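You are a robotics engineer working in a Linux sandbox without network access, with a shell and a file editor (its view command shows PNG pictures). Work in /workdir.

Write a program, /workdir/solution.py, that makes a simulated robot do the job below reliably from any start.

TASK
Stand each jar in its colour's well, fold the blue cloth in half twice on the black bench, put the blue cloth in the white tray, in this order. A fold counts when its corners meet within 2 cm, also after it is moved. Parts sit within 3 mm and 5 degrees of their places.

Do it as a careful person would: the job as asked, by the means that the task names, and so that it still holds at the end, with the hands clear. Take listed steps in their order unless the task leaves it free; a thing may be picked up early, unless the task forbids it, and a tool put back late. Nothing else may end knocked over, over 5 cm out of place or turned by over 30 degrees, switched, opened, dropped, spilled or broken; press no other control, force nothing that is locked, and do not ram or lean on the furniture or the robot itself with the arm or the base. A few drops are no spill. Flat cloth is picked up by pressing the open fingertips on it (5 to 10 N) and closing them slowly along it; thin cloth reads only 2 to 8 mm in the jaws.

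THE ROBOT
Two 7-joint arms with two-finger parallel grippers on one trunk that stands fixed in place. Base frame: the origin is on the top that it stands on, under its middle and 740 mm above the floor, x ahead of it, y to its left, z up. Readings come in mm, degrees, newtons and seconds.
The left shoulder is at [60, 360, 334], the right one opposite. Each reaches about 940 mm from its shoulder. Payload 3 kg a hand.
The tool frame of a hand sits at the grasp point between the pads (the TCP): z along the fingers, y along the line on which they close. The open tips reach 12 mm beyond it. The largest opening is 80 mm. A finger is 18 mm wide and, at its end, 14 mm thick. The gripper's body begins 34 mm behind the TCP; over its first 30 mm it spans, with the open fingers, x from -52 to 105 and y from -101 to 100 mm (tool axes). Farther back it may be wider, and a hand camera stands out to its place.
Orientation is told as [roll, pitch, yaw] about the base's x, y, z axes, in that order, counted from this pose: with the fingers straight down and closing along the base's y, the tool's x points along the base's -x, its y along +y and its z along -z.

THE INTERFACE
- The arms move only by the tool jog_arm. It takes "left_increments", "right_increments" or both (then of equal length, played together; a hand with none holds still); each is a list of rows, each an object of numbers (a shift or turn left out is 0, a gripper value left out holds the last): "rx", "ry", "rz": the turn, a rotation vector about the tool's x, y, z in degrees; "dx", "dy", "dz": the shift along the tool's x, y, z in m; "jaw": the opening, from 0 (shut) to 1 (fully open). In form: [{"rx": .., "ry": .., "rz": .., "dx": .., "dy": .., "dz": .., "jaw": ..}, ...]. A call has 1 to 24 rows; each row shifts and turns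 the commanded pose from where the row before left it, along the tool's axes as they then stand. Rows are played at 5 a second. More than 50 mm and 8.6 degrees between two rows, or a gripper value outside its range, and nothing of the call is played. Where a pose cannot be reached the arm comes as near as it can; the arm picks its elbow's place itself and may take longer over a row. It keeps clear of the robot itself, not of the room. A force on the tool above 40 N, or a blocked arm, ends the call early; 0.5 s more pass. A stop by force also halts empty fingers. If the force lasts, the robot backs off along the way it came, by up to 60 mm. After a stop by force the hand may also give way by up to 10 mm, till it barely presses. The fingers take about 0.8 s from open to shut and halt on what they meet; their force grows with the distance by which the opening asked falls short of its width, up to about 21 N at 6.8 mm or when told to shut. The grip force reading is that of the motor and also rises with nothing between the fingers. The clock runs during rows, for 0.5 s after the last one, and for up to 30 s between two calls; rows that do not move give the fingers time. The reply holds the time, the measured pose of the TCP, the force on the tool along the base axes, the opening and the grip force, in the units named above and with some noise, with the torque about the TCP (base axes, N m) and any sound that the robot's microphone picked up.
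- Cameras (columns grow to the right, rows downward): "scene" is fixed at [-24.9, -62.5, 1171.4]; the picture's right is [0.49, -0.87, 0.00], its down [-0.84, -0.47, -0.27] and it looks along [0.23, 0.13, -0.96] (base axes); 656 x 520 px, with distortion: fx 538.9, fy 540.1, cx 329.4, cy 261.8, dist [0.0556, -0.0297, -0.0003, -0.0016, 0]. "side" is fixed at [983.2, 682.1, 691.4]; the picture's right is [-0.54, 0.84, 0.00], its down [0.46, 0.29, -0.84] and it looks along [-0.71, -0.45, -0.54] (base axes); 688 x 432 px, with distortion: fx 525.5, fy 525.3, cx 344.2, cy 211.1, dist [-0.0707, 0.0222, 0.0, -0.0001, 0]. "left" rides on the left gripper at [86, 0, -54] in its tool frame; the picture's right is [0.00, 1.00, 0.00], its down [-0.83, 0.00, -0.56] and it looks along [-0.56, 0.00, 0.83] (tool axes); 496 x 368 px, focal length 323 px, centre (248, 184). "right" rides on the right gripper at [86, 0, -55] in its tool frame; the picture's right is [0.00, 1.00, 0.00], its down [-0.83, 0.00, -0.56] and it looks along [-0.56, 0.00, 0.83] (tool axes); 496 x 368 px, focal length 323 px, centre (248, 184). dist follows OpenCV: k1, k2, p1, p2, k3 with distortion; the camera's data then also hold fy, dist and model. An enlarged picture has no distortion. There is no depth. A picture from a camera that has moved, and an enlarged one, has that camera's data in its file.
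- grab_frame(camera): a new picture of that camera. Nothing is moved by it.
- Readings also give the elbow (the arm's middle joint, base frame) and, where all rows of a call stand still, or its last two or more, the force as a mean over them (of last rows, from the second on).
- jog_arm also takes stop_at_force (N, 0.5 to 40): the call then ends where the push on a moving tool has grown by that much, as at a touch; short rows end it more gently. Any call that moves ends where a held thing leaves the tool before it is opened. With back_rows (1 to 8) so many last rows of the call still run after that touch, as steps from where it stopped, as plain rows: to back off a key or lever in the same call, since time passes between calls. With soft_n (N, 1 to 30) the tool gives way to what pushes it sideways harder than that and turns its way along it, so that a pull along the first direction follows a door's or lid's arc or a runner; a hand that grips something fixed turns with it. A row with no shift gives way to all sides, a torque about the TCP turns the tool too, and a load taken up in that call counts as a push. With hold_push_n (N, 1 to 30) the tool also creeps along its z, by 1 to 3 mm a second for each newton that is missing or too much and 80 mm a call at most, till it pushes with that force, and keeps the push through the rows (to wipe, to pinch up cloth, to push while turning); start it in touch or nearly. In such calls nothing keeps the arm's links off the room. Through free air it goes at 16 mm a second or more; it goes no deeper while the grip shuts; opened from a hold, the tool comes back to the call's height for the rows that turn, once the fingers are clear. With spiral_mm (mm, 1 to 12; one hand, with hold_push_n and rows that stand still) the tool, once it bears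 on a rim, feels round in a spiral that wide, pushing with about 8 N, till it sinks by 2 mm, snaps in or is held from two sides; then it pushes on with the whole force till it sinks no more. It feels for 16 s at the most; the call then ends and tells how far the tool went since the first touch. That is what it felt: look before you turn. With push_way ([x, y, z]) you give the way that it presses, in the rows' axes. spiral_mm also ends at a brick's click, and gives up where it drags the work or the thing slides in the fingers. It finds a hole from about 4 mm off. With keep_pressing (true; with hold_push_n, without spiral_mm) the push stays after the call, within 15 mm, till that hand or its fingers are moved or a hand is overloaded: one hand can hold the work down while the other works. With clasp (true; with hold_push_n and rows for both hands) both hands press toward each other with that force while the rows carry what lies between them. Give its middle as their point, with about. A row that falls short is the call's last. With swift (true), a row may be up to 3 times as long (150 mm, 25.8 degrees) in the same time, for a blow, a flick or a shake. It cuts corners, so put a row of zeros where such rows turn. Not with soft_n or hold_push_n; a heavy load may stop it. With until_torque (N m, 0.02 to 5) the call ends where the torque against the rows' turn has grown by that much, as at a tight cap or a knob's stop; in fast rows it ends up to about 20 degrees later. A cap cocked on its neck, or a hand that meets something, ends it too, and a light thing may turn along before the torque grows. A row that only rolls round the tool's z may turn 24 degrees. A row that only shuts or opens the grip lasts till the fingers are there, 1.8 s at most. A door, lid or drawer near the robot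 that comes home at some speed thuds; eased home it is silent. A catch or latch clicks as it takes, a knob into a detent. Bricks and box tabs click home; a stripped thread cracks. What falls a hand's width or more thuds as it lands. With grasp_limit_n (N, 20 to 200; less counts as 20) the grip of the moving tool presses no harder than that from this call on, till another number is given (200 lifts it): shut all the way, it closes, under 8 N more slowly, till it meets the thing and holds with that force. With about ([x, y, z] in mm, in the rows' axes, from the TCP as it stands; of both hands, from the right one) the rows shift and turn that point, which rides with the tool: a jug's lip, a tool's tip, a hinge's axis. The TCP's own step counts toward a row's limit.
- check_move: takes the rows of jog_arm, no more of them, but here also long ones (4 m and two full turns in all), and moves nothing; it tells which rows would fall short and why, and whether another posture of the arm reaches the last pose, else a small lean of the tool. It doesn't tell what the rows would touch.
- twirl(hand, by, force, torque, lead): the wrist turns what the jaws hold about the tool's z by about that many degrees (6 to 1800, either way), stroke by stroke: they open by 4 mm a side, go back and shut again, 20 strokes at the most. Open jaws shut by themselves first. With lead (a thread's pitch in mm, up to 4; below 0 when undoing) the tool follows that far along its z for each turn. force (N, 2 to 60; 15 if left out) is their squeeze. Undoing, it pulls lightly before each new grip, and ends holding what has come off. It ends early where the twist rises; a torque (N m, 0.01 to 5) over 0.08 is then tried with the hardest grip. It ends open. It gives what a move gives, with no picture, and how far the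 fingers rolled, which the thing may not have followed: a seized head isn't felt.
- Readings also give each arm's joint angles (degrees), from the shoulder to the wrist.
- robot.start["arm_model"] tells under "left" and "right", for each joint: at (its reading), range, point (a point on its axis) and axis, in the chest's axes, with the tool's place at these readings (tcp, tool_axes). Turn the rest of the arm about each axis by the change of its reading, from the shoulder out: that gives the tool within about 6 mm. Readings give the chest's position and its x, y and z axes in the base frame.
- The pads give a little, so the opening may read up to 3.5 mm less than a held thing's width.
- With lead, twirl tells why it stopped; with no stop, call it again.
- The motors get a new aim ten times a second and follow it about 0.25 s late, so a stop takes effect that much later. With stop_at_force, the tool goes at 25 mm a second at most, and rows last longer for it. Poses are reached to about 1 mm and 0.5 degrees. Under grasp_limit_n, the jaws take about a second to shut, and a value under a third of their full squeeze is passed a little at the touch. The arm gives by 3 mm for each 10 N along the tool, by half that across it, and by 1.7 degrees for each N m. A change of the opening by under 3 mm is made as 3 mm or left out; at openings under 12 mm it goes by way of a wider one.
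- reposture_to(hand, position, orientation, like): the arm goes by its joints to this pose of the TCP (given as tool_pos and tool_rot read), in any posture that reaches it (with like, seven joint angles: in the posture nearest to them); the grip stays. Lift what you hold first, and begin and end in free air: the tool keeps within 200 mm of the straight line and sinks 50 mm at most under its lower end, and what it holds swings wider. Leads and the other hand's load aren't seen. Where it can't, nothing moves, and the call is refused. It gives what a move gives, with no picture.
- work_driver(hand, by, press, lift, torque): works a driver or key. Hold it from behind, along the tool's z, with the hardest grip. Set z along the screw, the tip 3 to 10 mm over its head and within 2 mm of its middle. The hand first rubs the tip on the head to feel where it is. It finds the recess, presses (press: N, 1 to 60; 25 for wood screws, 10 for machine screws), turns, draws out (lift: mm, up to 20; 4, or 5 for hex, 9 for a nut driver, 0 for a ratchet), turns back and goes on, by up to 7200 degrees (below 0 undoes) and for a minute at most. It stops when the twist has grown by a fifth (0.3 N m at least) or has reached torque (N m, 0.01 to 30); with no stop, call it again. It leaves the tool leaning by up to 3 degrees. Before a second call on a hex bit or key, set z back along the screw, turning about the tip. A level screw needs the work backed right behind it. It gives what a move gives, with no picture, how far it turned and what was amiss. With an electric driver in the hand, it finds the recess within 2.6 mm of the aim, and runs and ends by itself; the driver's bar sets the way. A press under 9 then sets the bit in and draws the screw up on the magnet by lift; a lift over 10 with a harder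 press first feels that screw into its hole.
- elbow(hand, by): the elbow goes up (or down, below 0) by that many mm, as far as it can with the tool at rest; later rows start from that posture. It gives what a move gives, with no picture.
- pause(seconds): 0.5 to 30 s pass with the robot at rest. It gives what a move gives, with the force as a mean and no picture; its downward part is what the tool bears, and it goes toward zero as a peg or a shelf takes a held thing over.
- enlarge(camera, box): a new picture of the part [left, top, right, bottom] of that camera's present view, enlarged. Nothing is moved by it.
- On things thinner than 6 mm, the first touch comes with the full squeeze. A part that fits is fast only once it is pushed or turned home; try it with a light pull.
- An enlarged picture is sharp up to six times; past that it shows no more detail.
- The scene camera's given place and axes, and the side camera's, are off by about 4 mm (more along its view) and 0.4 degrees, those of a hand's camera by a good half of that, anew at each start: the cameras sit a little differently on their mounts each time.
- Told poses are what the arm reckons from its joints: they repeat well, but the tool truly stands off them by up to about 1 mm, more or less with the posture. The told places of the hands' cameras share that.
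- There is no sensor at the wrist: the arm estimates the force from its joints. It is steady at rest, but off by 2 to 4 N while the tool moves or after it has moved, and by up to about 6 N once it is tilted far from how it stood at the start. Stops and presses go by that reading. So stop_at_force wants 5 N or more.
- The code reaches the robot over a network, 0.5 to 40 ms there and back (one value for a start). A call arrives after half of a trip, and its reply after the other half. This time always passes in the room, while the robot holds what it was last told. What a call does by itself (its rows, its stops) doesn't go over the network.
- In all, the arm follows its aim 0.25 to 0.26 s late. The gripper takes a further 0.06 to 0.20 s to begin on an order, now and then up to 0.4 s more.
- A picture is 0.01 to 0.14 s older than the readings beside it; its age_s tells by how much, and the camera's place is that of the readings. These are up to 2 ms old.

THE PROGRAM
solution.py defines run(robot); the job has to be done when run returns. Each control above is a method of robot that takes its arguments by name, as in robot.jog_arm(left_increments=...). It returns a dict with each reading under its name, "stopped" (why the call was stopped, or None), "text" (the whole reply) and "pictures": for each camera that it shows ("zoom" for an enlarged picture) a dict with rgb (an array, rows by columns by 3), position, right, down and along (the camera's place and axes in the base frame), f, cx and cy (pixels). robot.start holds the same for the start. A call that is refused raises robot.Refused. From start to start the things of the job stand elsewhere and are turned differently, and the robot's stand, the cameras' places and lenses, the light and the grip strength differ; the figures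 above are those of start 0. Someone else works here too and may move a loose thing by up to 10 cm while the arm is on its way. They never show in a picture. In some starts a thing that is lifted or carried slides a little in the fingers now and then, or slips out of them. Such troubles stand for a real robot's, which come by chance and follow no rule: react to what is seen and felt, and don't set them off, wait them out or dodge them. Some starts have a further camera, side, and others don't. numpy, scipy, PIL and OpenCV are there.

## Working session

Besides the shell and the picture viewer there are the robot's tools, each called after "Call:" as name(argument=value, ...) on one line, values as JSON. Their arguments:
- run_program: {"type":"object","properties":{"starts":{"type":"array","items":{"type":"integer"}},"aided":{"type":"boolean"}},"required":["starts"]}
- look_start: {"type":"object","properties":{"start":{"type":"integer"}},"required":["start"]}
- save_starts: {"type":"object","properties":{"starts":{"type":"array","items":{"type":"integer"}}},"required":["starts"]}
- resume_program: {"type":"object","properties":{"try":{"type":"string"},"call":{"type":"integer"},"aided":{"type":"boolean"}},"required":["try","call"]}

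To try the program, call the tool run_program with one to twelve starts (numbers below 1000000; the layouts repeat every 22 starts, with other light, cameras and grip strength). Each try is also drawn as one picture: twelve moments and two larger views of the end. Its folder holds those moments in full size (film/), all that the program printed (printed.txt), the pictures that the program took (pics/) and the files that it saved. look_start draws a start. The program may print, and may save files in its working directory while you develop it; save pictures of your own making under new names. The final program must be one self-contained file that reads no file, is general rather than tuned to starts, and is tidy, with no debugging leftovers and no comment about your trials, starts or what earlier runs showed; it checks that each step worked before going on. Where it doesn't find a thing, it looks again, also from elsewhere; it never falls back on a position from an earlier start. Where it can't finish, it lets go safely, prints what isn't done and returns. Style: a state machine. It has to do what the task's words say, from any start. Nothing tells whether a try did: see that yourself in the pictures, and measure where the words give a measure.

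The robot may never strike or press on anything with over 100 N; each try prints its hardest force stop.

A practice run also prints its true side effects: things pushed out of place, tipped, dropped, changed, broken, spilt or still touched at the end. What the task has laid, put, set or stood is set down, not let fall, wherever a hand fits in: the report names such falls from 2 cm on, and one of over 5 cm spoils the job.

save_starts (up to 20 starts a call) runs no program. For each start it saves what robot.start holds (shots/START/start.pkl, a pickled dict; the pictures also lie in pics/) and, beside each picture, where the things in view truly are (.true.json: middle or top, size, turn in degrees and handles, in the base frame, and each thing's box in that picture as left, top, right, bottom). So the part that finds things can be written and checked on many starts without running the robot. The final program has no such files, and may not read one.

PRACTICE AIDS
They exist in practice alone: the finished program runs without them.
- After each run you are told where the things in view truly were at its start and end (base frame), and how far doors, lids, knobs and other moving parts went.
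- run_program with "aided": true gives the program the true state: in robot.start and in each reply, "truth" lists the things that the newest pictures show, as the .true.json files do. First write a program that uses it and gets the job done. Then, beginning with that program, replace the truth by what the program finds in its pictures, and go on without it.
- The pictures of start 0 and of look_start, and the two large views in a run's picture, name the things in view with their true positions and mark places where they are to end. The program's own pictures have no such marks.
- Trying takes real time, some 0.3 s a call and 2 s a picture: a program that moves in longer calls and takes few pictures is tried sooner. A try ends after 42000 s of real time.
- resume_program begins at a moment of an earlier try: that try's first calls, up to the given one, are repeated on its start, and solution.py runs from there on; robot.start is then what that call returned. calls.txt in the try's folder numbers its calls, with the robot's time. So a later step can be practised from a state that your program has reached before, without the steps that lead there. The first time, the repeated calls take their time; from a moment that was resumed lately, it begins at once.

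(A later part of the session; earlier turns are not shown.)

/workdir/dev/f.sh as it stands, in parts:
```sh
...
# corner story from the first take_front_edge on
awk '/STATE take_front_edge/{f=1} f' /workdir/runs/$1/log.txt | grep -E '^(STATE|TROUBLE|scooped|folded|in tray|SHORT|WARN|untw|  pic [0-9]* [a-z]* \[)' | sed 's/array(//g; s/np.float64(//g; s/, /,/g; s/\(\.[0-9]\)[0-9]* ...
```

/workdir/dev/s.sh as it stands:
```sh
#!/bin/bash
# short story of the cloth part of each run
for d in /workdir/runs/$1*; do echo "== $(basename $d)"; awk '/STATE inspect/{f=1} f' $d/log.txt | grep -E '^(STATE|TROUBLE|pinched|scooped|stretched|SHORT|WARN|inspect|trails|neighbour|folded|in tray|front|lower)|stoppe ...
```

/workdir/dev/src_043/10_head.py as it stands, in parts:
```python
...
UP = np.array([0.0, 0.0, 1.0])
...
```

Call:
run_program(starts=[69,70,71,72,74,78,80,81,83,84,77,66], aided=false)

```text
start 69: the program ran to its end; ended at 1105 s after 598 calls; force stops 0; side effects: pk cloth is still touched; picture: runs/052_start69/film.png
truly, at the start (base frame, mm): rough paste jar middle [371.0, -96.0, 22.0], turned -80.0 degrees; coarse paste jar middle [445.0, -146.0, 22.0], turned 13.0 degrees; medium paste jar middle [338.0, -217.0, 22.0], turned 34.0 degrees; fine paste jar middle [271.0, 12.0, 22.0], turned -176.0 degrees; blue cloth middle [297.0, 198.0, 22.0], its own corners [[275.0, 81.0, 1.0], [271.0, 218.0, 1.0], [353.0, 297.0, 1.0], [248.0, 239.0, 26.0]], 19% lying open; black bench top [150.0, 200.0, 0.0], turned 90.0 degrees; tray top [331.0, 557.0, 4.0], turned 84.0 degrees; white tray middle [331.0, 557.0, 15.0], turned 84.0 degrees
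truly, at the end (base frame, mm): rough paste jar middle [196.0, -210.0, 28.0], turned -95.0 degrees; coarse paste jar middle [196.0, -150.0, 28.0], turned -2.0 degrees; medium paste jar middle [196.0, -91.0, 28.0], turned 20.0 degrees; fine paste jar middle [196.0, -30.0, 28.0], turned -161.0 degrees; blue cloth middle [393.0, 143.0, 23.0], its own corners [[427.0, 253.0, 52.0], [397.0, 273.0, 1.0], [390.0, 85.0, 1.0], [345.0, 12.0, 27.0]], 32% lying open; black bench top [150.0, 200.0, 0.0], turned 90.0 degrees; tray top [331.0, 557.0, 4.0], turned 84.0 degrees; white tray middle [331.0, 557.0, 15.0], turned 84.0 degrees; paste holder middle [200.0, -120.0, 12.0], turned 90.0 degrees
Setback in draw_out: a move ended early: stopped in row 16 (left hand): the held thing left the tool; the commanded pose is now the measured one
Setback in lay_in: the cloth has slipped out
Setback in lay_in: a move ended early: fell short
Not done: the cloth is not folded twice and in the tray.

start 70: the program ran to its end; ended at 1039 s after 606 calls; force stops 0; side effects: none; picture: runs/052_start70/film.png
truly, at the start (base frame, mm): rough paste jar middle [246.0, 75.0, 23.0], turned -139.0 degrees; coarse paste jar middle [296.0, -350.0, 22.0], turned -60.0 degrees; medium paste jar middle [317.0, 22.0, 22.0], turned -111.0 degrees; fine paste jar middle [426.0, -206.0, 22.0], turned 172.0 degrees; blue cloth middle [266.0, 177.0, 20.0], its own corners [[261.0, 82.0, 1.0], [228.0, 200.0, 1.0], [238.0, 293.0, 1.0], [267.0, 243.0, 26.0]], 24% lying open; black bench top [150.0, 150.0, 0.0], turned 90.0 degrees; tray top [305.0, 498.0, 4.0], turned 55.0 degrees; white tray middle [305.0, 498.0, 15.0], turned 55.0 degrees; paste holder middle [200.0,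 -170.0, 12.0], turned 90.0 degrees
truly, at the end (base frame, mm): rough paste jar middle [195.0, -259.0, 28.0], turned -93.0 degrees; coarse paste jar middle [195.0, -199.0, 28.0], turned -75.0 degrees; medium paste jar middle [196.0, -139.0, 28.0], turned -126.0 degrees; fine paste jar middle [196.0, -79.0, 28.0], turned 157.0 degrees; blue cloth middle [303.0, 504.0, 8.0], its own corners [[297.0, 607.0, 9.0], [293.0, 608.0, 5.0], [296.0, 610.0, 7.0], [298.0, 610.0, 7.0]], 27% lying open; black bench top [150.0, 150.0, 0.0], turned 90.0 degrees; tray top [305.0, 498.0, 4.0], turned 55.0 degrees; white tray middle [305.0, 498.0, 15.0], turned 55.0 degrees
Setback in lay_in: a move ended early: fell short

start 71: the program ran to its end; ended at 507 s after 314 calls; force stops 0; side effects: none; picture: runs/052_start71/film.png
truly, at the start (base frame, mm): rough paste jar middle [280.0, -317.0, 22.0], turned 120.0 degrees; coarse paste jar middle [466.0, -224.0, 22.0], turned -179.0 degrees; medium paste jar middle [378.0, -10.0, 22.0], turned 118.0 degrees; fine paste jar middle [382.0, -102.0, 22.0], turned 131.0 degrees; blue cloth middle [263.0, 199.0, 22.0], its own corners [[306.0, 86.0, 1.0], [248.0, 208.0, 1.0], [272.0, 300.0, 1.0], [255.0, 261.0, 27.0]], 22% lying open; black bench top [150.0, 200.0, 0.0], turned 90.0 degrees; tray top [291.0, 564.0, 4.0], turned 98.0 degrees
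truly, at the end (base frame, mm): rough paste jar middle [196.0, -209.0, 28.0], turned 105.0 degrees; coarse paste jar middle [197.0, -150.0, 28.0], turned 166.0 degrees; medium paste jar middle [196.0, -89.0, 28.0], turned 103.0 degrees; fine paste jar middle [196.0, -30.0, 28.0], turned 116.0 degrees; blue cloth middle [287.0, 567.0, 8.0], its own corners [[210.0, 640.0, 8.0], [211.0, 637.0, 7.0], [205.0, 637.0, 5.0], [212.0, 632.0, 10.0]], 27% lying open; black bench top [150.0, 200.0, 0.0], turned 90.0 degrees; tray top [291.0, 564.0, 4.0], turned 98.0 degrees; white tray middle [291.0, 564.0, 15.0], turned 98.0 degrees
Setback in lay_in: the cloth has slipped out

start 72: the program ran to its end; ended at 952 s after 559 calls; force stops 0; side effects: none; picture: runs/052_start72/film.png
truly, at the start (base frame, mm): rough paste jar middle [280.0, -146.0, 22.0], turned 24.0 degrees; coarse paste jar middle [315.0, -81.0, 22.0], turned 101.0 degrees; medium paste jar middle [444.0, -36.0, 22.0], turned 101.0 degrees; fine paste jar middle [218.0, 76.0, 22.0], turned 147.0 degrees; blue cloth middle [285.0, 243.0, 23.0], its own corners [[232.0, 141.0, 1.0], [253.0, 272.0, 1.0], [371.0, 316.0, 1.0], [245.0, 281.0, 27.0]], 19% lying open; black bench top [150.0, 200.0, 0.0], turned 90.0 degrees; tray top [261.0, 575.0, 4.0], turned 99.0 degrees; white tray middle [261.0, 575.0, 15.0], turned 99.0 degrees
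truly, at the end (base frame, mm): rough paste jar middle [196.0, -210.0, 28.0], turned 69.0 degrees; coarse paste jar middle [196.0, -150.0, 28.0], turned 86.0 degrees; medium paste jar middle [196.0, -90.0, 28.0], turned 86.0 degrees; fine paste jar middle [196.0, -30.0, 28.0], turned 132.0 degrees; blue cloth middle [255.0, 581.0, 8.0], its own corners [[176.0, 646.0, 11.0], [173.0, 648.0, 6.0], [180.0, 652.0, 8.0], [176.0, 649.0, 9.0]], 26% lying open; black bench top [150.0, 200.0, 0.0], turned 90.0 degrees; tray top [261.0, 575.0, 4.0], turned 99.0 degrees
Setback in take_tail: a move ended early: fell short

start 74: the program ran to its end; ended at 534 s after 330 calls; force stops 2, the hardest at 40 N; side effects: none; picture: runs/052_start74/film.png
truly, at the start (base frame, mm): rough paste jar middle [289.0, -25.0, 22.0], turned -88.0 degrees; coarse paste jar middle [357.0, -228.0, 22.0], turned -55.0 degrees; medium paste jar middle [305.0, 78.0, 22.0], turned 106.0 degrees; fine paste jar middle [457.0, -10.0, 22.0], turned -155.0 degrees; blue cloth middle [302.0, 242.0, 25.0], its own corners [[289.0, 121.0, 1.0], [281.0, 258.0, 1.0], [365.0, 338.0, 1.0], [259.0, 304.0, 32.0]], 20% lying open; black bench top [150.0, 200.0, 0.0], turned 90.0 degrees; tray top [162.0, 574.0, 4.0], turned 71.0 degrees
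truly, at the end (base frame, mm): rough paste jar middle [196.0, -210.0, 28.0], turned -59.0 degrees; coarse paste jar middle [196.0, -150.0, 28.0], turned -70.0 degrees; medium paste jar middle [196.0, -90.0, 28.0], turned 91.0 degrees; fine paste jar middle [196.0, -31.0, 28.0], turned -170.0 degrees; blue cloth middle [159.0, 581.0, 8.0], its own corners [[123.0, 683.0, 5.0], [116.0, 671.0, 11.0], [125.0, 679.0, 8.0], [126.0, 677.0, 7.0]], 27% lying open; black bench top [150.0, 200.0, 0.0], turned 90.0 degrees; tray top [162.0, 574.0, 4.0], turned 71.0 degrees
Setback in take_front_edge: a move ended early: stopped in row 3 (left hand): the force on the tool passed its limit at 40 N (the readings are from after the stop); the commanded pose is now the measured one

start 78: the program ran to its end; ended at 483 s after 323 calls; force stops 0; side effects: none; picture: runs/052_start78/film.png
truly, at the start (base frame, mm): rough paste jar middle [319.0, -172.0, 22.0], turned 83.0 degrees; coarse paste jar middle [223.0, -295.0, 22.0], turned 121.0 degrees; medium paste jar middle [404.0, -115.0, 22.0], turned 28.0 degrees; fine paste jar middle [378.0, -299.0, 22.0], turned -171.0 degrees; blue cloth middle [339.0, 203.0, 27.0], its own corners [[337.0, 80.0, 1.0], [324.0, 217.0, 1.0], [396.0, 297.0, 1.0], [315.0, 281.0, 40.0]], 18% lying open; black bench top [150.0, 200.0, 0.0], turned 90.0 degrees; tray top [280.0, 550.0, 4.0], turned 103.0 degrees; paste holder middle [200.0, -120.0, 12.0], turned 90.0 degrees
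truly, at the end (base frame, mm): rough paste jar middle [196.0, -210.0, 28.0], turned 69.0 degrees; coarse paste jar middle [196.0, -149.0, 28.0], turned 121.0 degrees; medium paste jar middle [195.0, -90.0, 28.0], turned 13.0 degrees; fine paste jar middle [196.0, -29.0, 28.0], turned 174.0 degrees; blue cloth middle [274.0, 560.0, 8.0], its own corners [[184.0, 617.0, 5.0], [187.0, 620.0, 6.0], [188.0, 621.0, 7.0], [193.0, 614.0, 11.0]], 27% lying open; black bench top [150.0, 200.0, 0.0], turned 90.0 degrees; tray top [280.0, 550.0, 4.0], turned 103.0 degrees; white tray middle [280.0, 550.0, 15.0], turned 103.0 degrees
Setback in draw_out: a move ended early: stopped in row 3 (right hand): the held thing left the tool; the commanded pose is now the measured one

start 80: the program ran to its end; ended at 486 s after 315 calls; force stops 1, the hardest at 40 N; side effects: none; picture: runs/052_start80/film.png
truly, at the start (base frame, mm): rough paste jar middle [350.0, -33.0, 22.0], turned 43.0 degrees; coarse paste jar middle [293.0, 35.0, 22.0], turned -97.0 degrees; medium paste jar middle [435.0, -144.0, 22.0], turned 85.0 degrees; fine paste jar middle [416.0, -248.0, 22.0], turned -21.0 degrees; blue cloth middle [292.0, 243.0, 20.0], its own corners [[304.0, 122.0, 1.0], [262.0, 256.0, 1.0], [320.0, 348.0, 1.0], [306.0, 327.0, 32.0]], 20% lying open; black bench top [150.0, 200.0, 0.0], turned 90.0 degrees; tray top [302.0, 518.0, 4.0], turned 85.0 degrees; white tray middle [302.0, 518.0, 15.0], turned 85.0 degrees
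truly, at the end (base frame, mm): rough paste jar middle [196.0, -209.0, 28.0], turned 28.0 degrees; coarse paste jar middle [196.0, -149.0, 28.0], turned -112.0 degrees; medium paste jar middle [196.0, -90.0, 28.0], turned 70.0 degrees; fine paste jar middle [196.0, -29.0, 28.0], turned -37.0 degrees; blue cloth middle [300.0, 526.0, 8.0], its own corners [[239.0, 613.0, 7.0], [232.0, 606.0, 5.0], [230.0, 605.0, 9.0], [232.0, 604.0, 7.0]], 27% lying open; black bench top [150.0, 200.0, 0.0], turned 90.0 degrees; tray top [302.0, 518.0, 4.0], turned 85.0 degrees; white tray middle [302.0, 518.0, 15.0], turned 85.0 degrees
Setback in lay_in: the cloth has slipped out

start 81: the program ran to its end; ended at 503 s after 320 calls; force stops 0; side effects: none; picture: runs/052_start81/film.png
truly, at the start (base frame, mm): rough paste jar middle [233.0, -299.0, 22.0], turned 120.0 degrees; coarse paste jar middle [385.0, -210.0, 22.0], turned 76.0 degrees; medium paste jar middle [279.0, -172.0, 22.0], turned -148.0 degrees; fine paste jar middle [358.0, -288.0, 22.0], turned 136.0 degrees; blue cloth middle [366.0, 153.0, 21.0], its own corners [[307.0, 49.0, 1.0], [325.0, 187.0, 1.0], [405.0, 241.0, 1.0], [403.0, 194.0, 46.0]], 24% lying open; black bench top [150.0, 200.0, 0.0], turned 90.0 degrees; tray top [279.0, 529.0, 4.0], turned 110.0 degrees; white tray middle [279.0, 529.0, 15.0], turned 110.0 degrees
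truly, at the end (base frame, mm): rough paste jar middle [197.0, -210.0, 28.0], turned 30.0 degrees; coarse paste jar middle [196.0, -150.0, 28.0], turned 61.0 degrees; medium paste jar middle [197.0, -90.0, 28.0], turned -88.0 degrees; fine paste jar middle [197.0, -30.0, 28.0], turned 118.0 degrees; blue cloth middle [274.0, 528.0, 8.0], its own corners [[182.0, 584.0, 7.0], [184.0, 584.0, 9.0], [186.0, 580.0, 14.0], [183.0, 580.0, 5.0]], 27% lying open; black bench top [150.0, 200.0, 0.0], turned 90.0 degrees; tray top [279.0, 529.0, 4.0], turned 110.0 degrees; white tray middle [279.0, 529.0, 15.0], turned 110.0 degrees

start 83: the program ran to its end; ended at 530 s after 347 calls; force stops 0; side effects: none; picture: runs/052_start83/film.png
truly, at the start (base frame, mm): rough paste jar middle [376.0, 93.0, 22.0], turned -125.0 degrees; coarse paste jar middle [195.0, 70.0, 22.0], turned -62.0 degrees; medium paste jar middle [426.0, -190.0, 22.0], turned 175.0 degrees; fine paste jar middle [379.0, 12.0, 22.0], turned 1.0 degrees; blue cloth middle [348.0, 245.0, 23.0], its own corners [[324.0, 113.0, 1.0], [315.0, 251.0, 1.0], [412.0, 333.0, 1.0], [346.0, 311.0, 60.0]], 20% lying open; black bench top [150.0, 200.0, 0.0], turned 90.0 degrees; tray top [224.0, 579.0, 4.0], turned 117.0 degrees; white tray middle [224.0, 579.0, 15.0], turned 117.0 degrees
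truly, at the end (base frame, mm): rough paste jar middle [195.0, -210.0, 28.0], turned -165.0 degrees; coarse paste jar middle [195.0, -150.0, 28.0], turned 161.0 degrees; medium paste jar middle [196.0, -90.0, 28.0], turned 161.0 degrees; fine paste jar middle [196.0, -30.0, 28.0], turned -15.0 degrees; blue cloth middle [221.0, 581.0, 8.0], its own corners [[129.0, 628.0, 7.0], [121.0, 620.0, 5.0], [126.0, 620.0, 10.0], [126.0, 621.0, 8.0]], 27% lying open; black bench top [150.0, 200.0, 0.0], turned 90.0 degrees; tray top [224.0, 579.0, 4.0], turned 117.0 degrees
Setback in carry_jar: a move ended early: stopped in row 14 (left hand): the held thing left the tool; the commanded pose is now the measured one
Setback in carry_jar: a move ended early: stopped in row 5 (left hand): the held thing left the tool; the commanded pose is now the measured one
Setback in take_neighbour: a move ended early: fell short

start 84: the program ran to its end; ended at 445 s after 290 calls; force stops 0; side effects: none; picture: runs/052_start84/film.png
truly, at the start (base frame, mm): rough paste jar middle [277.0, -219.0, 22.0], turned -94.0 degrees; coarse paste jar middle [246.0, -307.0, 22.0], turned -79.0 degrees; medium paste jar middle [454.0, 29.0, 22.0], turned 46.0 degrees; fine paste jar middle [166.0, 131.0, 22.0], turned 53.0 degrees; blue cloth middle [359.0, 218.0, 21.0], its own corners [[336.0, 104.0, 1.0], [309.0, 231.0, 3.0], [375.0, 321.0, 1.0], [329.0, 242.0, 58.0]], 19% lying open; black bench top [150.0, 200.0, 0.0], turned 90.0 degrees; tray top [297.0, 576.0, 4.0], turned 87.0 degrees; white tray middle [297.0, 576.0, 15.0], turned 87.0 degrees
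truly, at the end (base frame, mm): rough paste jar middle [197.0, -210.0, 28.0], turned -33.0 degrees; coarse paste jar middle [197.0, -150.0, 28.0], turned -80.0 degrees; medium paste jar middle [197.0, -90.0, 28.0], turned 30.0 degrees; fine paste jar middle [197.0, -30.0, 28.0], turned 37.0 degrees; blue cloth middle [291.0, 579.0, 8.0], its own corners [[227.0, 666.0, 5.0], [227.0, 668.0, 7.0], [230.0, 669.0, 8.0], [238.0, 659.0, 11.0]], 27% lying open; black bench top [150.0, 200.0, 0.0], turned 90.0 degrees; tray top [296.0, 576.0, 4.0], turned 87.0 degrees; white tray middle [296.0, 576.0, 15.0], turned 87.0 degrees

start 77: the program ran to its end; ended at 492 s after 310 calls; force stops 0; side effects: none; picture: runs/052_start77/film.png
truly, at the start (base frame, mm): rough paste jar middle [390.0, 68.0, 22.0], turned -108.0 degrees; coarse paste jar middle [369.0, -300.0, 22.0], turned 98.0 degrees; medium paste jar middle [257.0, 49.0, 22.0], turned 177.0 degrees; fine paste jar middle [452.0, -168.0, 22.0], turned -110.0 degrees; blue cloth middle [338.0, 238.0, 21.0], its own corners [[312.0, 133.0, 4.0], [310.0, 264.0, 1.0], [393.0, 348.0, 1.0], [308.0, 280.0, 45.0]], 20% lying open; black bench top [150.0, 200.0, 0.0], turned 90.0 degrees; tray top [290.0, 522.0, 4.0], turned 58.0 degrees; paste holder middle [200.0, -120.0, 12.0], turned 90.0 degrees; white tray middle [290.0, 522.0, 15.0], turned 58.0 degrees
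truly, at the end (base frame, mm): rough paste jar middle [196.0, -211.0, 28.0], turned -124.0 degrees; coarse paste jar middle [197.0, -150.0, 28.0], turned 83.0 degrees; medium paste jar middle [196.0, -90.0, 28.0], turned 162.0 degrees; fine paste jar middle [197.0, -30.0, 28.0], turned -125.0 degrees; blue cloth middle [293.0, 529.0, 8.0], its own corners [[275.0, 634.0, 7.0], [272.0, 632.0, 6.0], [269.0, 630.0, 5.0], [278.0, 627.0, 9.0]], 27% lying open; black bench top [150.0, 200.0, 0.0], turned 90.0 degrees; tray top [290.0, 522.0, 4.0], turned 58.0 degrees; white tray middle [290.0, 522.0, 15.0], turned 58.0 degrees

start 66: the program ran to its end; ended at 449 s after 296 calls; force stops 1, the hardest at 40 N; side effects: none; picture: runs/052_start66/film.png
truly, at the start (base frame, mm): rough paste jar middle [458.0, -19.0, 22.0], turned 77.0 degrees; coarse paste jar middle [306.0, 77.0, 22.0], turned -15.0 degrees; medium paste jar middle [220.0, -320.0, 22.0], turned -169.0 degrees; fine paste jar middle [330.0, -69.0, 22.0], turned 76.0 degrees; blue cloth middle [294.0, 280.0, 19.0], its own corners [[286.0, 163.0, 1.0], [239.0, 288.0, 1.0], [284.0, 389.0, 1.0], [322.0, 305.0, 61.0]], 26% lying open; black bench top [150.0, 200.0, 0.0], turned 90.0 degrees; tray top [339.0, 538.0, 4.0], turned 101.0 degrees; white tray middle [339.0, 538.0, 15.0], turned 101.0 degrees
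truly, at the end (base frame, mm): rough paste jar middle [196.0, -210.0, 28.0], turned 64.0 degrees; coarse paste jar middle [196.0, -150.0, 28.0], turned -30.0 degrees; medium paste jar middle [196.0, -90.0, 28.0], turned -154.0 degrees; fine paste jar middle [196.0, -30.0, 28.0], turned 61.0 degrees; blue cloth middle [334.0, 543.0, 8.0], its own corners [[250.0, 612.0, 5.0], [251.0, 609.0, 7.0], [255.0, 612.0, 7.0], [255.0, 605.0, 10.0]], 27% lying open; black bench top [150.0, 200.0, 0.0], turned 90.0 degrees; tray top [339.0, 538.0, 4.0], turned 101.0 degrees; white tray middle [339.0, 538.0, 15.0], turned 101.0 degrees
Setback in turn_strip: a move ended early: stopped in row 1 (left hand): the force on the tool passed its limit at 40 N (the readings are from after the stop); the commanded pose is now the measured one
```

```bash
cd /workdir; dev/s.sh 052_start69 170 | sed 's/^>//' | cut -c1-150 | head -100
```

```text
== 052_start69
 >inspect inspect 263.3 True 39 False 20
pick_up pinched left [261.2 118.5 15.5] 0 15.2 14.4
draw_out t118.9 STOP 16 (left hand): the held thing left the tool TROUBLE Trouble('a move ended early: stopped in row 16 (left hand): the held thing l
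recover
inspect inspect 111.5 False 17 True 22
pick_up pinched right [434.7 -75.9 12.3] 162 8.1 5.5
draw_out
take_tail trails 289.5 pinched left [349.9 -10.4 12.3] -84 3.3 3.3
draw_out
take_tail trails 344.1 pinched right [370.8 -2.3 12.3] 100 5.5 3.0
lay_in stretched 264.6 308.2
take_neighbour inspect 408.5 False 50 False 41 neighbour [397.9 -54.1] 237.3 pinched right [376.9 -71.9 14.5] 137 0.0 0.0 pinched right [380. -55.1 16
lay_in stretched 260.9 313.8 WARN posture left 57 WARN posture left 77 WARN posture left 76
take_neighbour inspect 336.4 False 97 False 41 neighbour [ 322.2 -188.9] 66.6
draw_out
take_tail trails 281.4 pinched left [418.2 -14.6 12.3] -55 3.7 1.9
draw_out
take_tail trails 401.6 pinched right [416.6 -49.9 12.3] 50 11.8 3.3
lay_in stretched 310.4 372.0 WARN posture left 83
take_neighbour inspect 432.2 False 164 False 53 neighbour [460.7 41.4] 226.6 pinched right [436.3 26.8 12.3] 144 1.9 1.9
lay_in stretched 214.7 278.6 TROUBLE Trouble('the cloth has slipped out')
recover
draw_out
take_tail trails 348.3 pinched left [382.9 -4.4 12.3] -141 5.2 2.6
lay_in stretched 255.7 274.7
take_neighbour inspect 315.1 False 13 True 78 neighbour [544.2 -81.5] 259.2 pinched left [528.1 -63.8 12.3] -168 2.2 2.2
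lay_in stretched 242.2 268.8
take_neighbour inspect 218.2 True 5 True 61 neighbour [488.8 133. ] 216.1 pinched right [469.3 106.3 12.3] 175 1.9 1.9
lay_in SHORT 21 ['clock: 498.7', 'left hand out of reach, approached as far as the arm can: row 5 (row 5: the arm would meet the other arm; short by 9
recover
inspect inspect 189.5 False 49 True 26
pick_up pinched left [408.7 13. 12.3] -127 7.0 6.7
draw_out
take_tail trails 282.4 pinched right [379.6 9. 12.3] 54 5.5 3.0
draw_out
take_tail trails 334.6 pinched left [423.9 -21.4 12.3] -32 5.2 1.9
lay_in stretched 240.8 292.2
take_neighbour inspect 295.1 False 4 False 62 neighbour [493.3 -48.4] 219.8 pinched left [468.8 -29.9 12.3] -157 0.0 0.0 pinched left [468.4 -42.2 11.
lay_in stretched 194.7 228.7
take_neighbour inspect 119.6 False 4 True 45 neighbour [479.3 135.8] 207.3 pinched right [453.2 121.2 12.3] 85 5.2 2.6
draw_out
take_tail trails 301.5 pinched left [371.4 -74.9 12.3] -66 5.2 4.8
lay_in stretched 189.8 236.7
take_neighbour inspect 276.6 False 52 False 41 neighbour [436.4 -7.4] 178.0 pinched left [411.2 -11. 13.1] -47 0.0 0.0 pinched left [406.4 10.4 11.5] 
draw_out
take_tail trails 227.5 pinched right [428.7 68.5 12.3] 74 4.8 1.9
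draw_out
take_tail trails 278.9 pinched left [386.8 -9.1 12.3] -126 4.4 3.3
draw_out
take_tail trails 276.8 pinched right [481.8 12.3 12.3] 87 2.6 2.6
draw_out
take_tail trails 313.0 pinched left [338.7 -38.4 12.3] -129 8.5 7.4
lay_in stretched 230.5 237.6
take_neighbour inspect 261.9 False 7 False 52 neighbour [469.9 -5.3] 205.7 pinched left [443.7 -4.3 12.3] -56 3.7 2.2
draw_out
take_tail trails 187.9 pinched right [419.2 98.6 12.3] 47 5.5 2.2
draw_out
take_tail trails 301.6 pinched left [482.9 -49.2 12.3] -105 5.5 4.4
lay_in stretched 228.5 307.8
take_neighbour inspect 325.6 True 30 False 40 neighbour [457. -50.8] 187.8 pinched left [425.2 -44.4 12.3] -68 4.4 2.6
draw_out
take_tail trails 299.1 pinched right [343.7 3.7 12.3] 112 2.6 2.6
draw_out
take_tail trails 292.3 t1086.6 STOP 2 (left hand): the held thing left the tool pinched left [378.6 3.9 12.3] -68 5.2 0.0 pinched left [388.3 5.7 14.9
draw_out
take_tail 
```

```bash
cd /workdir; cat dev/p.py; grep -E '^(STATE|  pic|tight|trails|neighbour|pinched|TROUBLE)' runs/052_start69/log.txt | awk '/STATE inspect/{f=1} f' | sed 's/STATE /\n/; s/  pic /p/; s/\(\.[0-9]\)[0-9]*/\1/g; s/pinched \([lr]\)[a-z]* \[[^]]*\]/P\1/' | tr '\n' ' ' | sed 's/  \([a-z_]*\) /\n\1 /g; s/ left/l/g; s/ right/r/g' | cut -c1-130 | head -70
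```

```text
import sys,pickle,numpy as np,cv2
def pics(run):
    out=[];f=open(f'/workdir/runs/{run}/pics.pkl','rb')
    while True:
        try: out.append(pickle.load(f))
        except EOFError: return out
if __name__=='__main__':
    tiles=[]; C={}
    for a in sys.argv[1:]:
        run,k=a.split(':'); C.setdefault(run,None); C[run]=C[run] or pics(run)
        im=cv2.resize(C[run][int(k)]['pic']['rgb'],(496,368)); cv2.putText(im,a,(5,15),0,0.5,(255,0,0)); tiles.append(im)
    while len(tiles)%3: tiles.append(tiles[0]*0)
    cv2.imwrite('/workdir/view/m.png',np.vstack([np.hstack(tiles[i:i+3]) for i in range(0,len(tiles),3)])[:,:,::-1])
 inspect p28l
pick_up p29l Pl 0 15.2 14.4
draw_out TROUBLE Trouble('a move ended early: stopped in row 16 (left hand): the held thingl the tool; the commanded pose is now t
recover  inspect p30l p31l
pick_up p32r Pr 162 8.1 5.5
draw_out tightenedr 4.1 21.3
take_tail p33l trails 289.5 p34l Pl -84 3.3 3.3
draw_out tightenedl 3.0 23.4
take_tail p35r trails 344.1 p36r Pr 100 5.5 3.0
lay_in p37 side
take_neighbour p38r neighbour [397.9 -54.1] 237.3 p39r Pr 137 0.0 0.0 p40r p41r Pr 153 0.0 0.0 p42r p43r Pr 25 8.9 3.7
lay_in tightenedr 3.3 22.8 p44 side
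take_neighbour p45l neighbour [ 322.2 -188.9] 66.6
draw_out  take_tail p46l trails 281.4 p47l Pl -55 3.7 1.9
draw_out  take_tail p48r trails 401.6 p49r Pr 50 11.8 3.3
lay_in tightenedr 3.0 22.8 p50 side
take_neighbour p51r neighbour [460.7  41.4] 226.6 p52r Pr 144 1.9 1.9
lay_in TROUBLE Trouble('the cloth has slipped out')
recover  draw_out
take_tail p53l trails 348.3 p54l Pl -141 5.2 2.6
lay_in p55 side
take_neighbour p56l neighbour [544.2 -81.5] 259.2 p57l Pl -168 2.2 2.2
lay_in p58 side
take_neighbour p59r neighbour [488.8 133. ] 216.1 p60r Pr 175 1.9 1.9
lay_in TROUBLE Trouble('a move ended early: fell short')
recover  inspect p61l
pick_up p62l Pl -127 7.0 6.7
draw_out tightenedl 5.2 22.8
take_tail p63r trails 282.4 p64r Pr 54 5.5 3.0
draw_out  take_tail p65l trails 334.6 p66l Pl -32 5.2 1.9
lay_in p67 side
take_neighbour p68l neighbour [493.3 -48.4] 219.8 p69l Pl -157 0.0 0.0 p70l p71l Pl -161 5.9 2.6
lay_in p72 side
take_neighbour p73r neighbour [479.3 135.8] 207.3 p74r Pr 85 5.2 2.6
draw_out  take_tail p75l trails 301.5 p76l Pl -66 5.2 4.8
lay_in tightenedl 4.1 23.4 p77 side
take_neighbour p78l neighbour [436.4  -7.4] 178.0 p79l Pl -47 0.0 0.0 p80l p81l Pl -128 6.3 2.6
draw_out  take_tail p82r trails 227.5 p83r Pr 74 4.8 1.9
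draw_out  take_tail p84l trails 278.9 p85l Pl -126 4.4 3.3
draw_out  take_tail p86r trails 276.8 p87r Pr 87 2.6 2.6
draw_out  take_tail p88l trails 313.0 p89l Pl -129 8.5 7.4
lay_in tightenedl 6.7 18.4 p90 side
take_neighbour p91l neighbour [469.9  -5.3] 205.7 p92l Pl -56 3.7 2.2
draw_out  take_tail p93r trails 187.9 p94r Pr 47 5.5 2.2
draw_out  take_tail p95l trails 301.6 p96l Pl -105 5.5 4.4
lay_in tightenedl 3.3 22.8 p97 side
take_neighbour p98l neighbour [457.  -50.8] 187.8 p99l Pl -68 4.4 2.6
draw_out  take_tail p100r trails 299.1 p101r Pr 112 2.6 2.6
draw_out  take_tail p102l trails 292.3 p103l Pl -68 5.2 0.0 p104l p105l Pl -66 4.1 3.7
draw_out  take_tail 
```

```bash
cd /workdir; r=052_start69; python3 dev/p.py $r:33 $r:35 $r:37 $r:38 $r:45 $r:48 $r:51 $r:56 $r:59 $r:65 $r:68 $r:73
```

```text
(no output)
```

View /workdir/view/m.png

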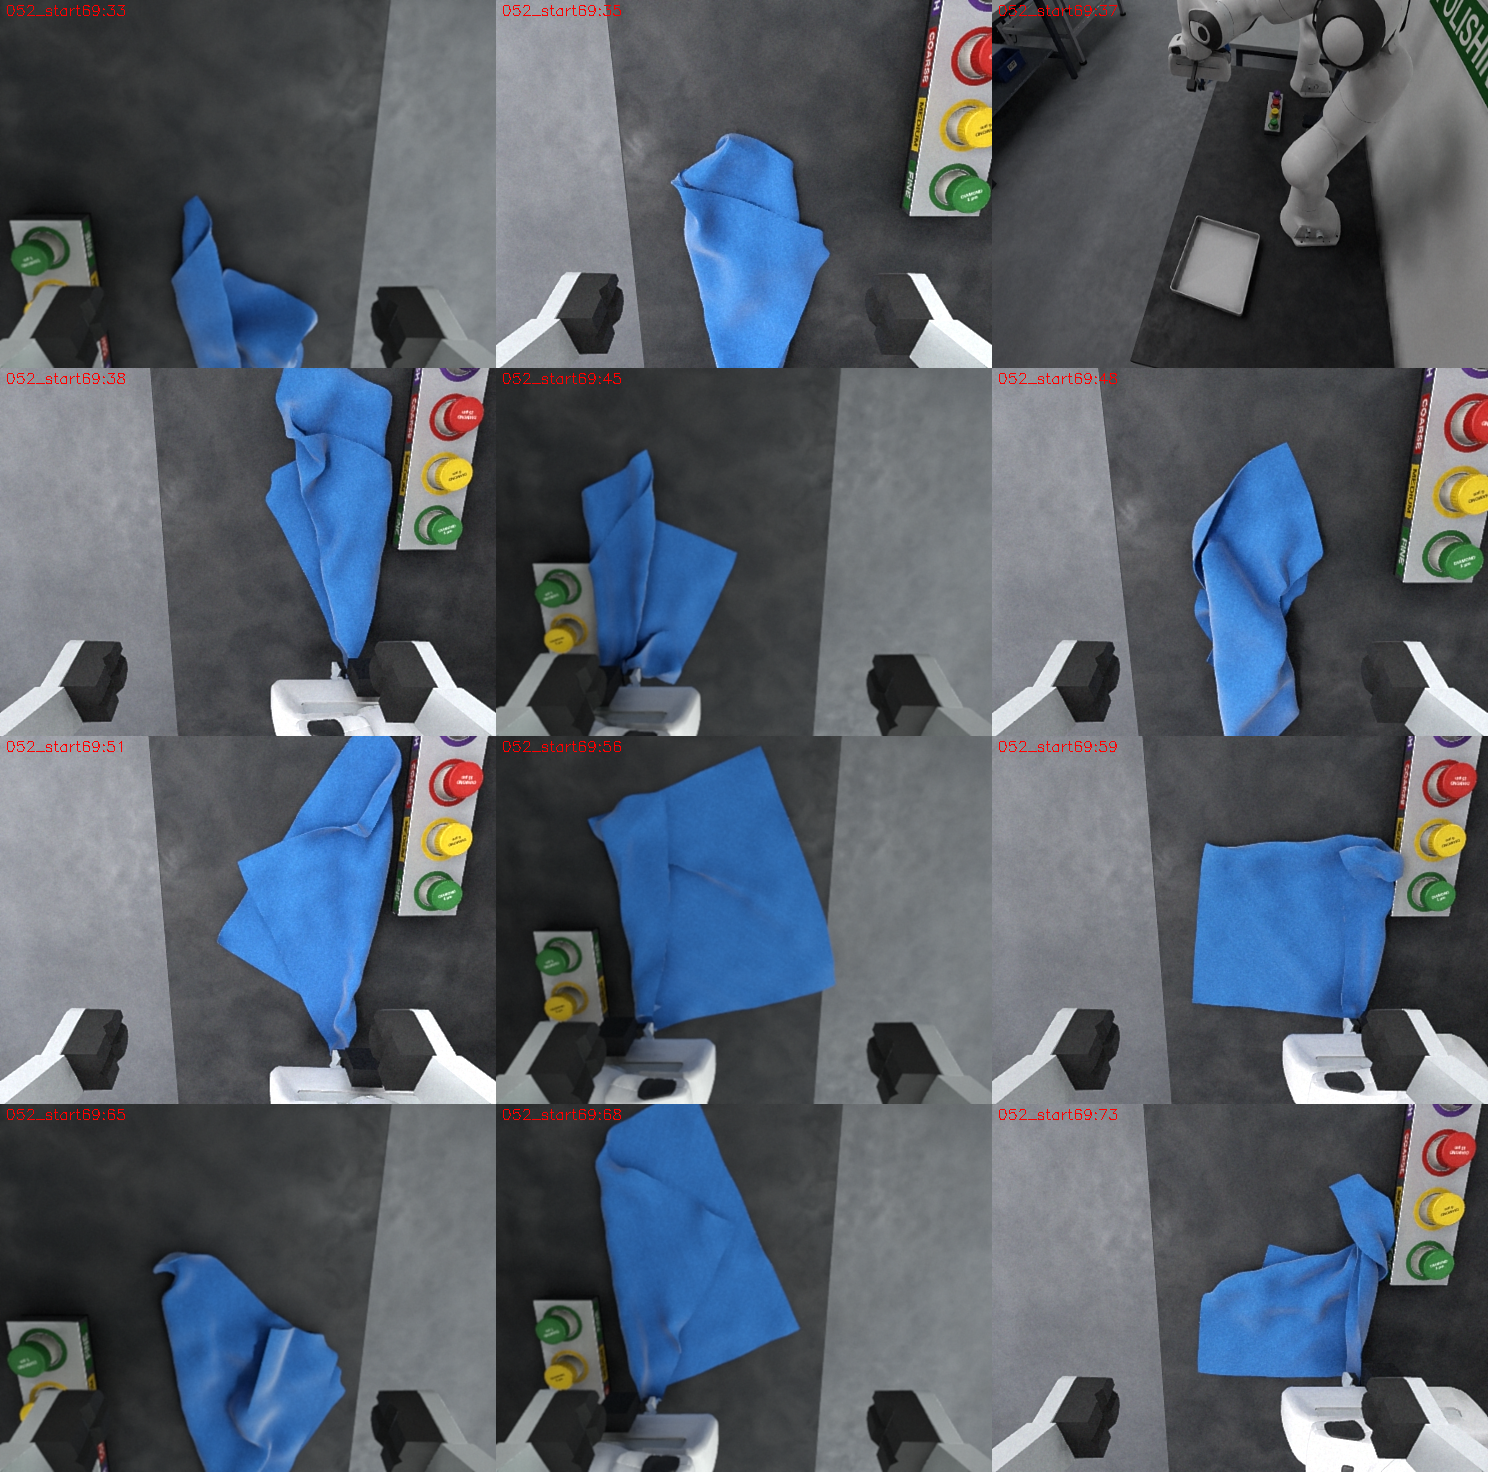

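```bash
cd /workdir; cat > dev/t.sh <<'E'
#!/bin/bash
# compact story of the spreading
for d in /workdir/runs/$1*; do echo "== $(basename $d)"; awk '/STATE inspect/{f=1} f' $d/log.txt | python3 -c "
import sys,re
o=''
for l in sys.stdin:
    w=l.split()
    if l.startswith('STATE'): o+={'draw_out':'\nD','take_tail':'','lay_in':' |L','take_neighbour':'','pick_up':' UP','inspect':' I','take_front_edge':' FRONT','recover':'','look_again':''}.get(w[1],' '+w[1][:7])
    elif l.startswith('  pic'): p=w[1]
    elif l.startswith('trails'): o+=' t%d'%float(w[1])
    elif l.startswith('pinched'): o+=' %s%s'%(w[1][0],w[-1])
    elif l.startswith('stretched'): o+='%d'%float(w[2])
    elif l.startswith('inspect'): o+=' #%s(%d,%s,%s,%s,%s)'%(p,float(w[1]),w[2][0],w[3],w[4][0],w[5])
    elif l.startswith('neighbour'): o+=' n%d'%float(w[-1])
    elif l.startswith('TROUBLE'): o+=' !'+l[17:-3].replace('a move ended early: ','')[:24]
print(o)"; done
E
chmod +x dev/t.sh; dev/t.sh 052_start7; dev/t.sh 052_start8;  dev/t.sh 052_start66
```

```text
== 052_start70
 I #28(164,F,18,F,24) UP l2.7
D t211 r2.1
D t377 l0.0 l2.2 |L300 #37(265,F,6,F,59) n247 l1.7 |L254 #40(304,F,7,T,82) n229 r2.2 |L !fell short
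D t369 r2.2 |L318 #45(303,F,25,F,50) n277 r2.4 |L286 #48(318,T,2,T,78) I #49(317,T,3,T,79) FRONT fold check_f turn_st FRONT FRONT FRONT FRONT FRONT FRONT FRONT UP l3.2
D t251 r3.1
D t279 l2.4
D t261 r3.1
D t256 l2.9
D t327 r2.2 |L290 #89(284,F,4,F,61) n233 r1.7 |L244 #92(181,F,4,T,58) n235 l2.0 |L252 #95(316,T,5,T,78) I #96(316,T,5,T,80) FRONT FRONT fold check_f turn_st FRONT fold check_f look_fo FRONT lay_in_ check_t withdra
== 052_start71
 I #28(220,F,33,F,24) UP l3.5
D t277 r2.3
D t355 l3.2 |L308 #35(292,F,5,F,65) n229 l11.7 |L241 !the cloth has slipped ou
D t373 l2.5 |L340 #40(302,T,9,F,55) n226 l2.1 |L228 #43(267,T,4,T,69) n228 r2.5 |L252 #46(317,T,4,T,78) I #47(317,T,4,T,78) FRONT fold check_f turn_st FRONT fold check_f look_fo FRONT lay_in_ check_t withdra
== 052_start72
 I #30(159,F,12,F,21) UP l6.1
D t283 r0.0 r3.2
D t329 l2.6 |L291 #39(294,F,10,T,52) n181 l2.0
D t298 r2.6
D t389 l2.6 |L321 #46(272,F,15,F,62) n265 l0.0 l2.6 |L276 #51(316,T,3,T,75) I #52(317,T,3,T,76) FRONT fold check_f turn_st UP l0.0 l4.1
D t181 r2.6
D t315 !fell short
D t325 l3.5 |L257 #71(290,T,36,F,37) n105 l2.6
D t203 r4.6
D t299 l2.3
D t324 r6.7 |L275 #80(379,F,53,F,41) n245 r0.0 r2.3 |L251 #85(211,T,6,T,63) n229 l2.6 |L246 #88(315,T,2,T,80) I #89(316,T,3,T,81) FRONT fold check_f turn_st FRONT fold check_f look_fo FRONT lay_in_ check_t withdra
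== 052_start74
 I #29(260,T,35,F,19) UP l2.9
D t279 r15.9
D t408 l3.1
D t360 r2.6 |L326 #38(270,F,6,F,63) n255 r1.8 |L272 #41(314,T,27,T,69) I #42(313,T,27,T,68) FRONT FRONT !stopped in row 3 (left h I UP r2.6
D t312 l2.3 |L257 #49(312,T,4,T,78) I #50(314,T,4,T,80) FRONT fold check_f turn_st FRONT fold check_f look_fo FRONT lay_in_ check_t withdra
== 052_start77
 I #28(236,F,29,F,20) UP l4.7
D t136 r0.0 r2.5
D t364 l2.9 |L330 #37(307,F,8,F,57) n227 l1.8 |L236 #40(200,F,4,T,58) n230 r2.5 |L259 #43(310,T,4,T,77) I #44(311,T,3,T,79) FRONT fold check_f turn_st FRONT FRONT fold check_f look_fo FRONT lay_in_ check_t withdra
== 052_start78
 I #30(234,F,17,F,18) UP l1.9
D t285 r14.7
D !stopped in row 3 (right  I #34(222,F,67,T,26) UP l4.8
D t302 r1.9
D t365 l2.6 |L309 #41(134,F,6,T,57) n274 l1.9 |L262 #44(314,T,22,F,65) n232 r2.2 |L255 #47(311,T,3,T,78) I #48(313,T,3,T,77) FRONT fold check_f turn_st FRONT fold check_f look_fo FRONT lay_in_ check_t withdra
== 052_start80
 I #28(237,F,15,F,21) UP l2.4
D t256 r3.8
D t308 l2.4
D t367 r2.4 |L333 #37(283,F,9,F,64) n254 r12.6 |L262 !the cloth has slipped ou
D t380 r2.4 |L326 #42(263,F,8,F,62) n253 r2.1 |L242 #45(317,T,6,T,76) I #46(318,T,5,T,76) FRONT fold check_f turn_st FRONT fold check_f look_fo FRONT lay_in_ check_t withdra
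== 052_start81
 I #29(83,F,14,T,24) UP l3.3
D t259 r1.8
D t355 l1.8 |L272 #36(338,T,35,T,37) n88 l2.1
D t364 r1.8 |L271 #41(318,F,25,T,88) n245 r1.8 |L252 #44(293,T,5,T,72) n212 l2.4 |L263 #47(318,T,5,T,73) I #48(319,T,4,T,73) FRONT fold check_f turn_st FRONT fold check_f look_fo FRONT lay_in_ check_t withdra
== 052_start83
 I #44(262,F,11,F,20) UP l1.8
D t369 r2.0 |L299 #49(317,F,18,T,90) n274 r0.0 r0.0 !fell short
D t382 r1.8 |L315 #58(276,F,10,T,71) n274 r2.5 |L289 #61(320,T,5,T,72) I #62(321,T,5,T,73) FRONT fold check_f turn_st FRONT fold check_f look_fo FRONT lay_in_ check_t withdra
== 052_start84
 I #30(238,F,70,F,19) UP l2.3
D t294 r4.4
D t358 l3.0 |L302 #37(288,F,45,F,48) n225 l1.8 |L254 #40(315,T,4,T,80) I #41(315,T,3,T,79) FRONT FRONT fold check_f turn_st FRONT fold check_f look_fo FRONT lay_in_ check_t withdra
== 052_start66
 I #28(215,F,32,F,27) UP l3.0
D t269 r2.5
D t379 l4.6 |L338 #35(405,F,176,F,55) n246 l2.8 |L243 #38(314,T,6,T,74) I #39(314,T,6,T,74) FRONT FRONT fold check_f turn_st !stopped in row 1 (left h I turn_st FRONT fold check_f look_fo FRONT lay_in_ check_t withdra
```

```bash
cd /workdir; f() { awk '/STATE check_fold/{f=1} /STATE pick_up/{if(f) exit} f' runs/$1/log.txt | grep -E '^(STATE|TROUBLE|scooped|folded|front|slid|side|view|  pic)' | sed 's/array(//g; s/np.float64(//g; s/, /,/g; s/\(\.[0-9]\)[0-9]*/\1/g; s/STATE /\n/' | tr '\n' ' ' | sed 's/  \([a-z_]*\) /\n\1 /g; s/  */ /g' | cut -c1-200; echo; }; f 052_start70 | head -42; f 052_start72
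```

```text
 check_fold
 pic 57 left view 528.9 53 [[535,-124],[524,195],[364,195],[388,-139]] folded? [ 6.8 24.8] 94
turn_strip slid [2.3,5.9]
 pic 58 left view 527.8 54 [[528,28],[521,189],[206,183],[198,22]] folded? [ 8.1 19.5] 96
take_front_edge front {'left': [520.1,174.3]),'right': [528.2, 42.5])} slid [1.5,2.9]
 pic 59 left side left 189.3 187.8
 pic 60 right side right 27.5 31.1 scooped [2.0,2.5]
look_again 
pic 61 left view 528.1 52 [[537,28],[542,187],[226,182],[221,22]]
take_front_edge front {'left': [540.3,172.4]),'right': [537.1, 42.6])} slid [2.8,2.5]
 pic 62 left side left 187.3 187.5
 pic 63 right side right 27.6 31.6 scooped [2.0,2.5]
look_again 
pic 64 left view 528.1 52 [[540,25],[546,186],[232,189],[223,29]]
take_front_edge front {'left': [543.7,170.9]),'right': [539.8, 40.5])} slid [2.7,1.8]
 pic 65 left side left 185.8 187.3
 pic 66 right side right 25.4 29.8 scooped [2.0,2.7]
look_again 
pic 67 left view 527.7 52 [[542,28],[545,187],[236,193],[224,32]]
take_front_edge front {'left': [543.1,172. ]),'right': [542.7, 42.6])} slid [1.8,2.3]
 pic 68 left side left 186.9 187.3
 pic 69 right side right 27.5 30.0 scooped [2.0,2.7]
look_again 
pic 70 left view 528.4 52 [[541,24],[547,184],[238,197],[223,37]]
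take_front_edge front {'left': [545.4,169.1]),'right': [541.4, 39. ])} slid [3.9,2.5]
 pic 71 left side left 184.1 186.5
 pic 72 right side right 24.0 29.5 scooped [2.0,2.7]
look_again 
pic 73 left view 528.3 52 [[538,21],[549,181],[239,201],[221,42]]
take_front_edge front {'left': [546. ,165.9]),'right': [537.9, 36.4])} slid [2.8,-0.1]
 pic 74 left side left 180.8 184.9
 pic 75 right side right 21.3 28.4 scooped [2.0,2.7]
look_again 
pic 76 left view 528.5 52 [[540,18],[551,178],[245,207],[223,47]]
take_front_edge front {'left': [549.1,163.4]),'right': [540.4, 33.3])} 

 check_fold
 pic 60 left view 525.9 53 [[535,-151],[529,170],[372,170],[379,-155]] folded? [ 7.6 12.8] 97
turn_strip slid [3.9,5.2]
 pic 61 left view 527.7 59 [[524,25],[526,202],[211,208],[200,29]] folded? [26.3 12.1] 98 
```

```bash
cd /workdir; r=052_start70; python3 dev/p.py $r:49 $r:55 $r:56 $r:57 $r:58 $r:59 052_start72:59 052_start72:60 052_start72:61; awk '/STATE fold/{f=1} /STATE check_fold/{if(f) exit} f' runs/$r/log.txt | grep -E '^(lower|aimed|  pic)' | sed 's/array(//g; s/np.float64(//g; s/, /,/g; s/\(\.[0-9]\)[0-9]*/\1/g' | cut -c1-200; grep -h '^scooped' runs/052*/log.txt runs/043*/log.txt | tr -d '\n' | sed 's/scooped //g; s/, /\//g'
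```

```text
  pic 52 left
  pic 53 right
lower {'left': [499.3,192.6]),'right': [ 515.8,-124. ])}
  pic 54 left
  pic 55 right
lower {'left': [514.5,190.3]),'right': [ 529.8,-123.5])}
aimed {'left': [514.5,177.4]),'right': [ 529.8,-110.5])} {'left': 20.0),'right': 20.0)}
  pic 56 left
[1.9/1.8][2.6/2.5][4.2][1.8/1.7][2.0/2.5][2.0/2.5][2.0/2.7][2.0/2.7][2.0/2.7][2.0/2.7][1.8/2.0][2.5/2.5][4.1][1.8/1.8][2.5/2.5][4.4][2.0/2.0][2.0/2.0][2.6/2.6][4.3][1.8/1.8][2.6/2.6][4.4][1.9/1.8][2.5/2.3][2.6/2.6][4.1][1.9/1.9][2.6/2.6][4.5][1.8/1.8][2.4/2.4][4.5][1.8/1.8][2.7/2.7][4.2][2.0/2.3][2.5/2.5][4.5][1.8/1.8][2.5/2.5][4.1][1.9/1.9][2.2/2.6][2.2/2.6][2.6/2.6][4.1][1.8/1.8][2.5/2.5][4.1][1.9/1.9][2.6/2.6][4.2][1.9/1.9][2.5/2.5][4.3][1.9/1.9][2.5/2.5][4.3][1.8/1.8][2.6/2.4][4.2][1.8/1.9][2.6/2.6][4.3][1.8/1.8][2.9/2.5][4.3][1.7/1.7][2.7/2.5][4.2][1.8/1.8][2.4/2.4][4.2][2.0/1.8][2.6/2.5][4.2]
```

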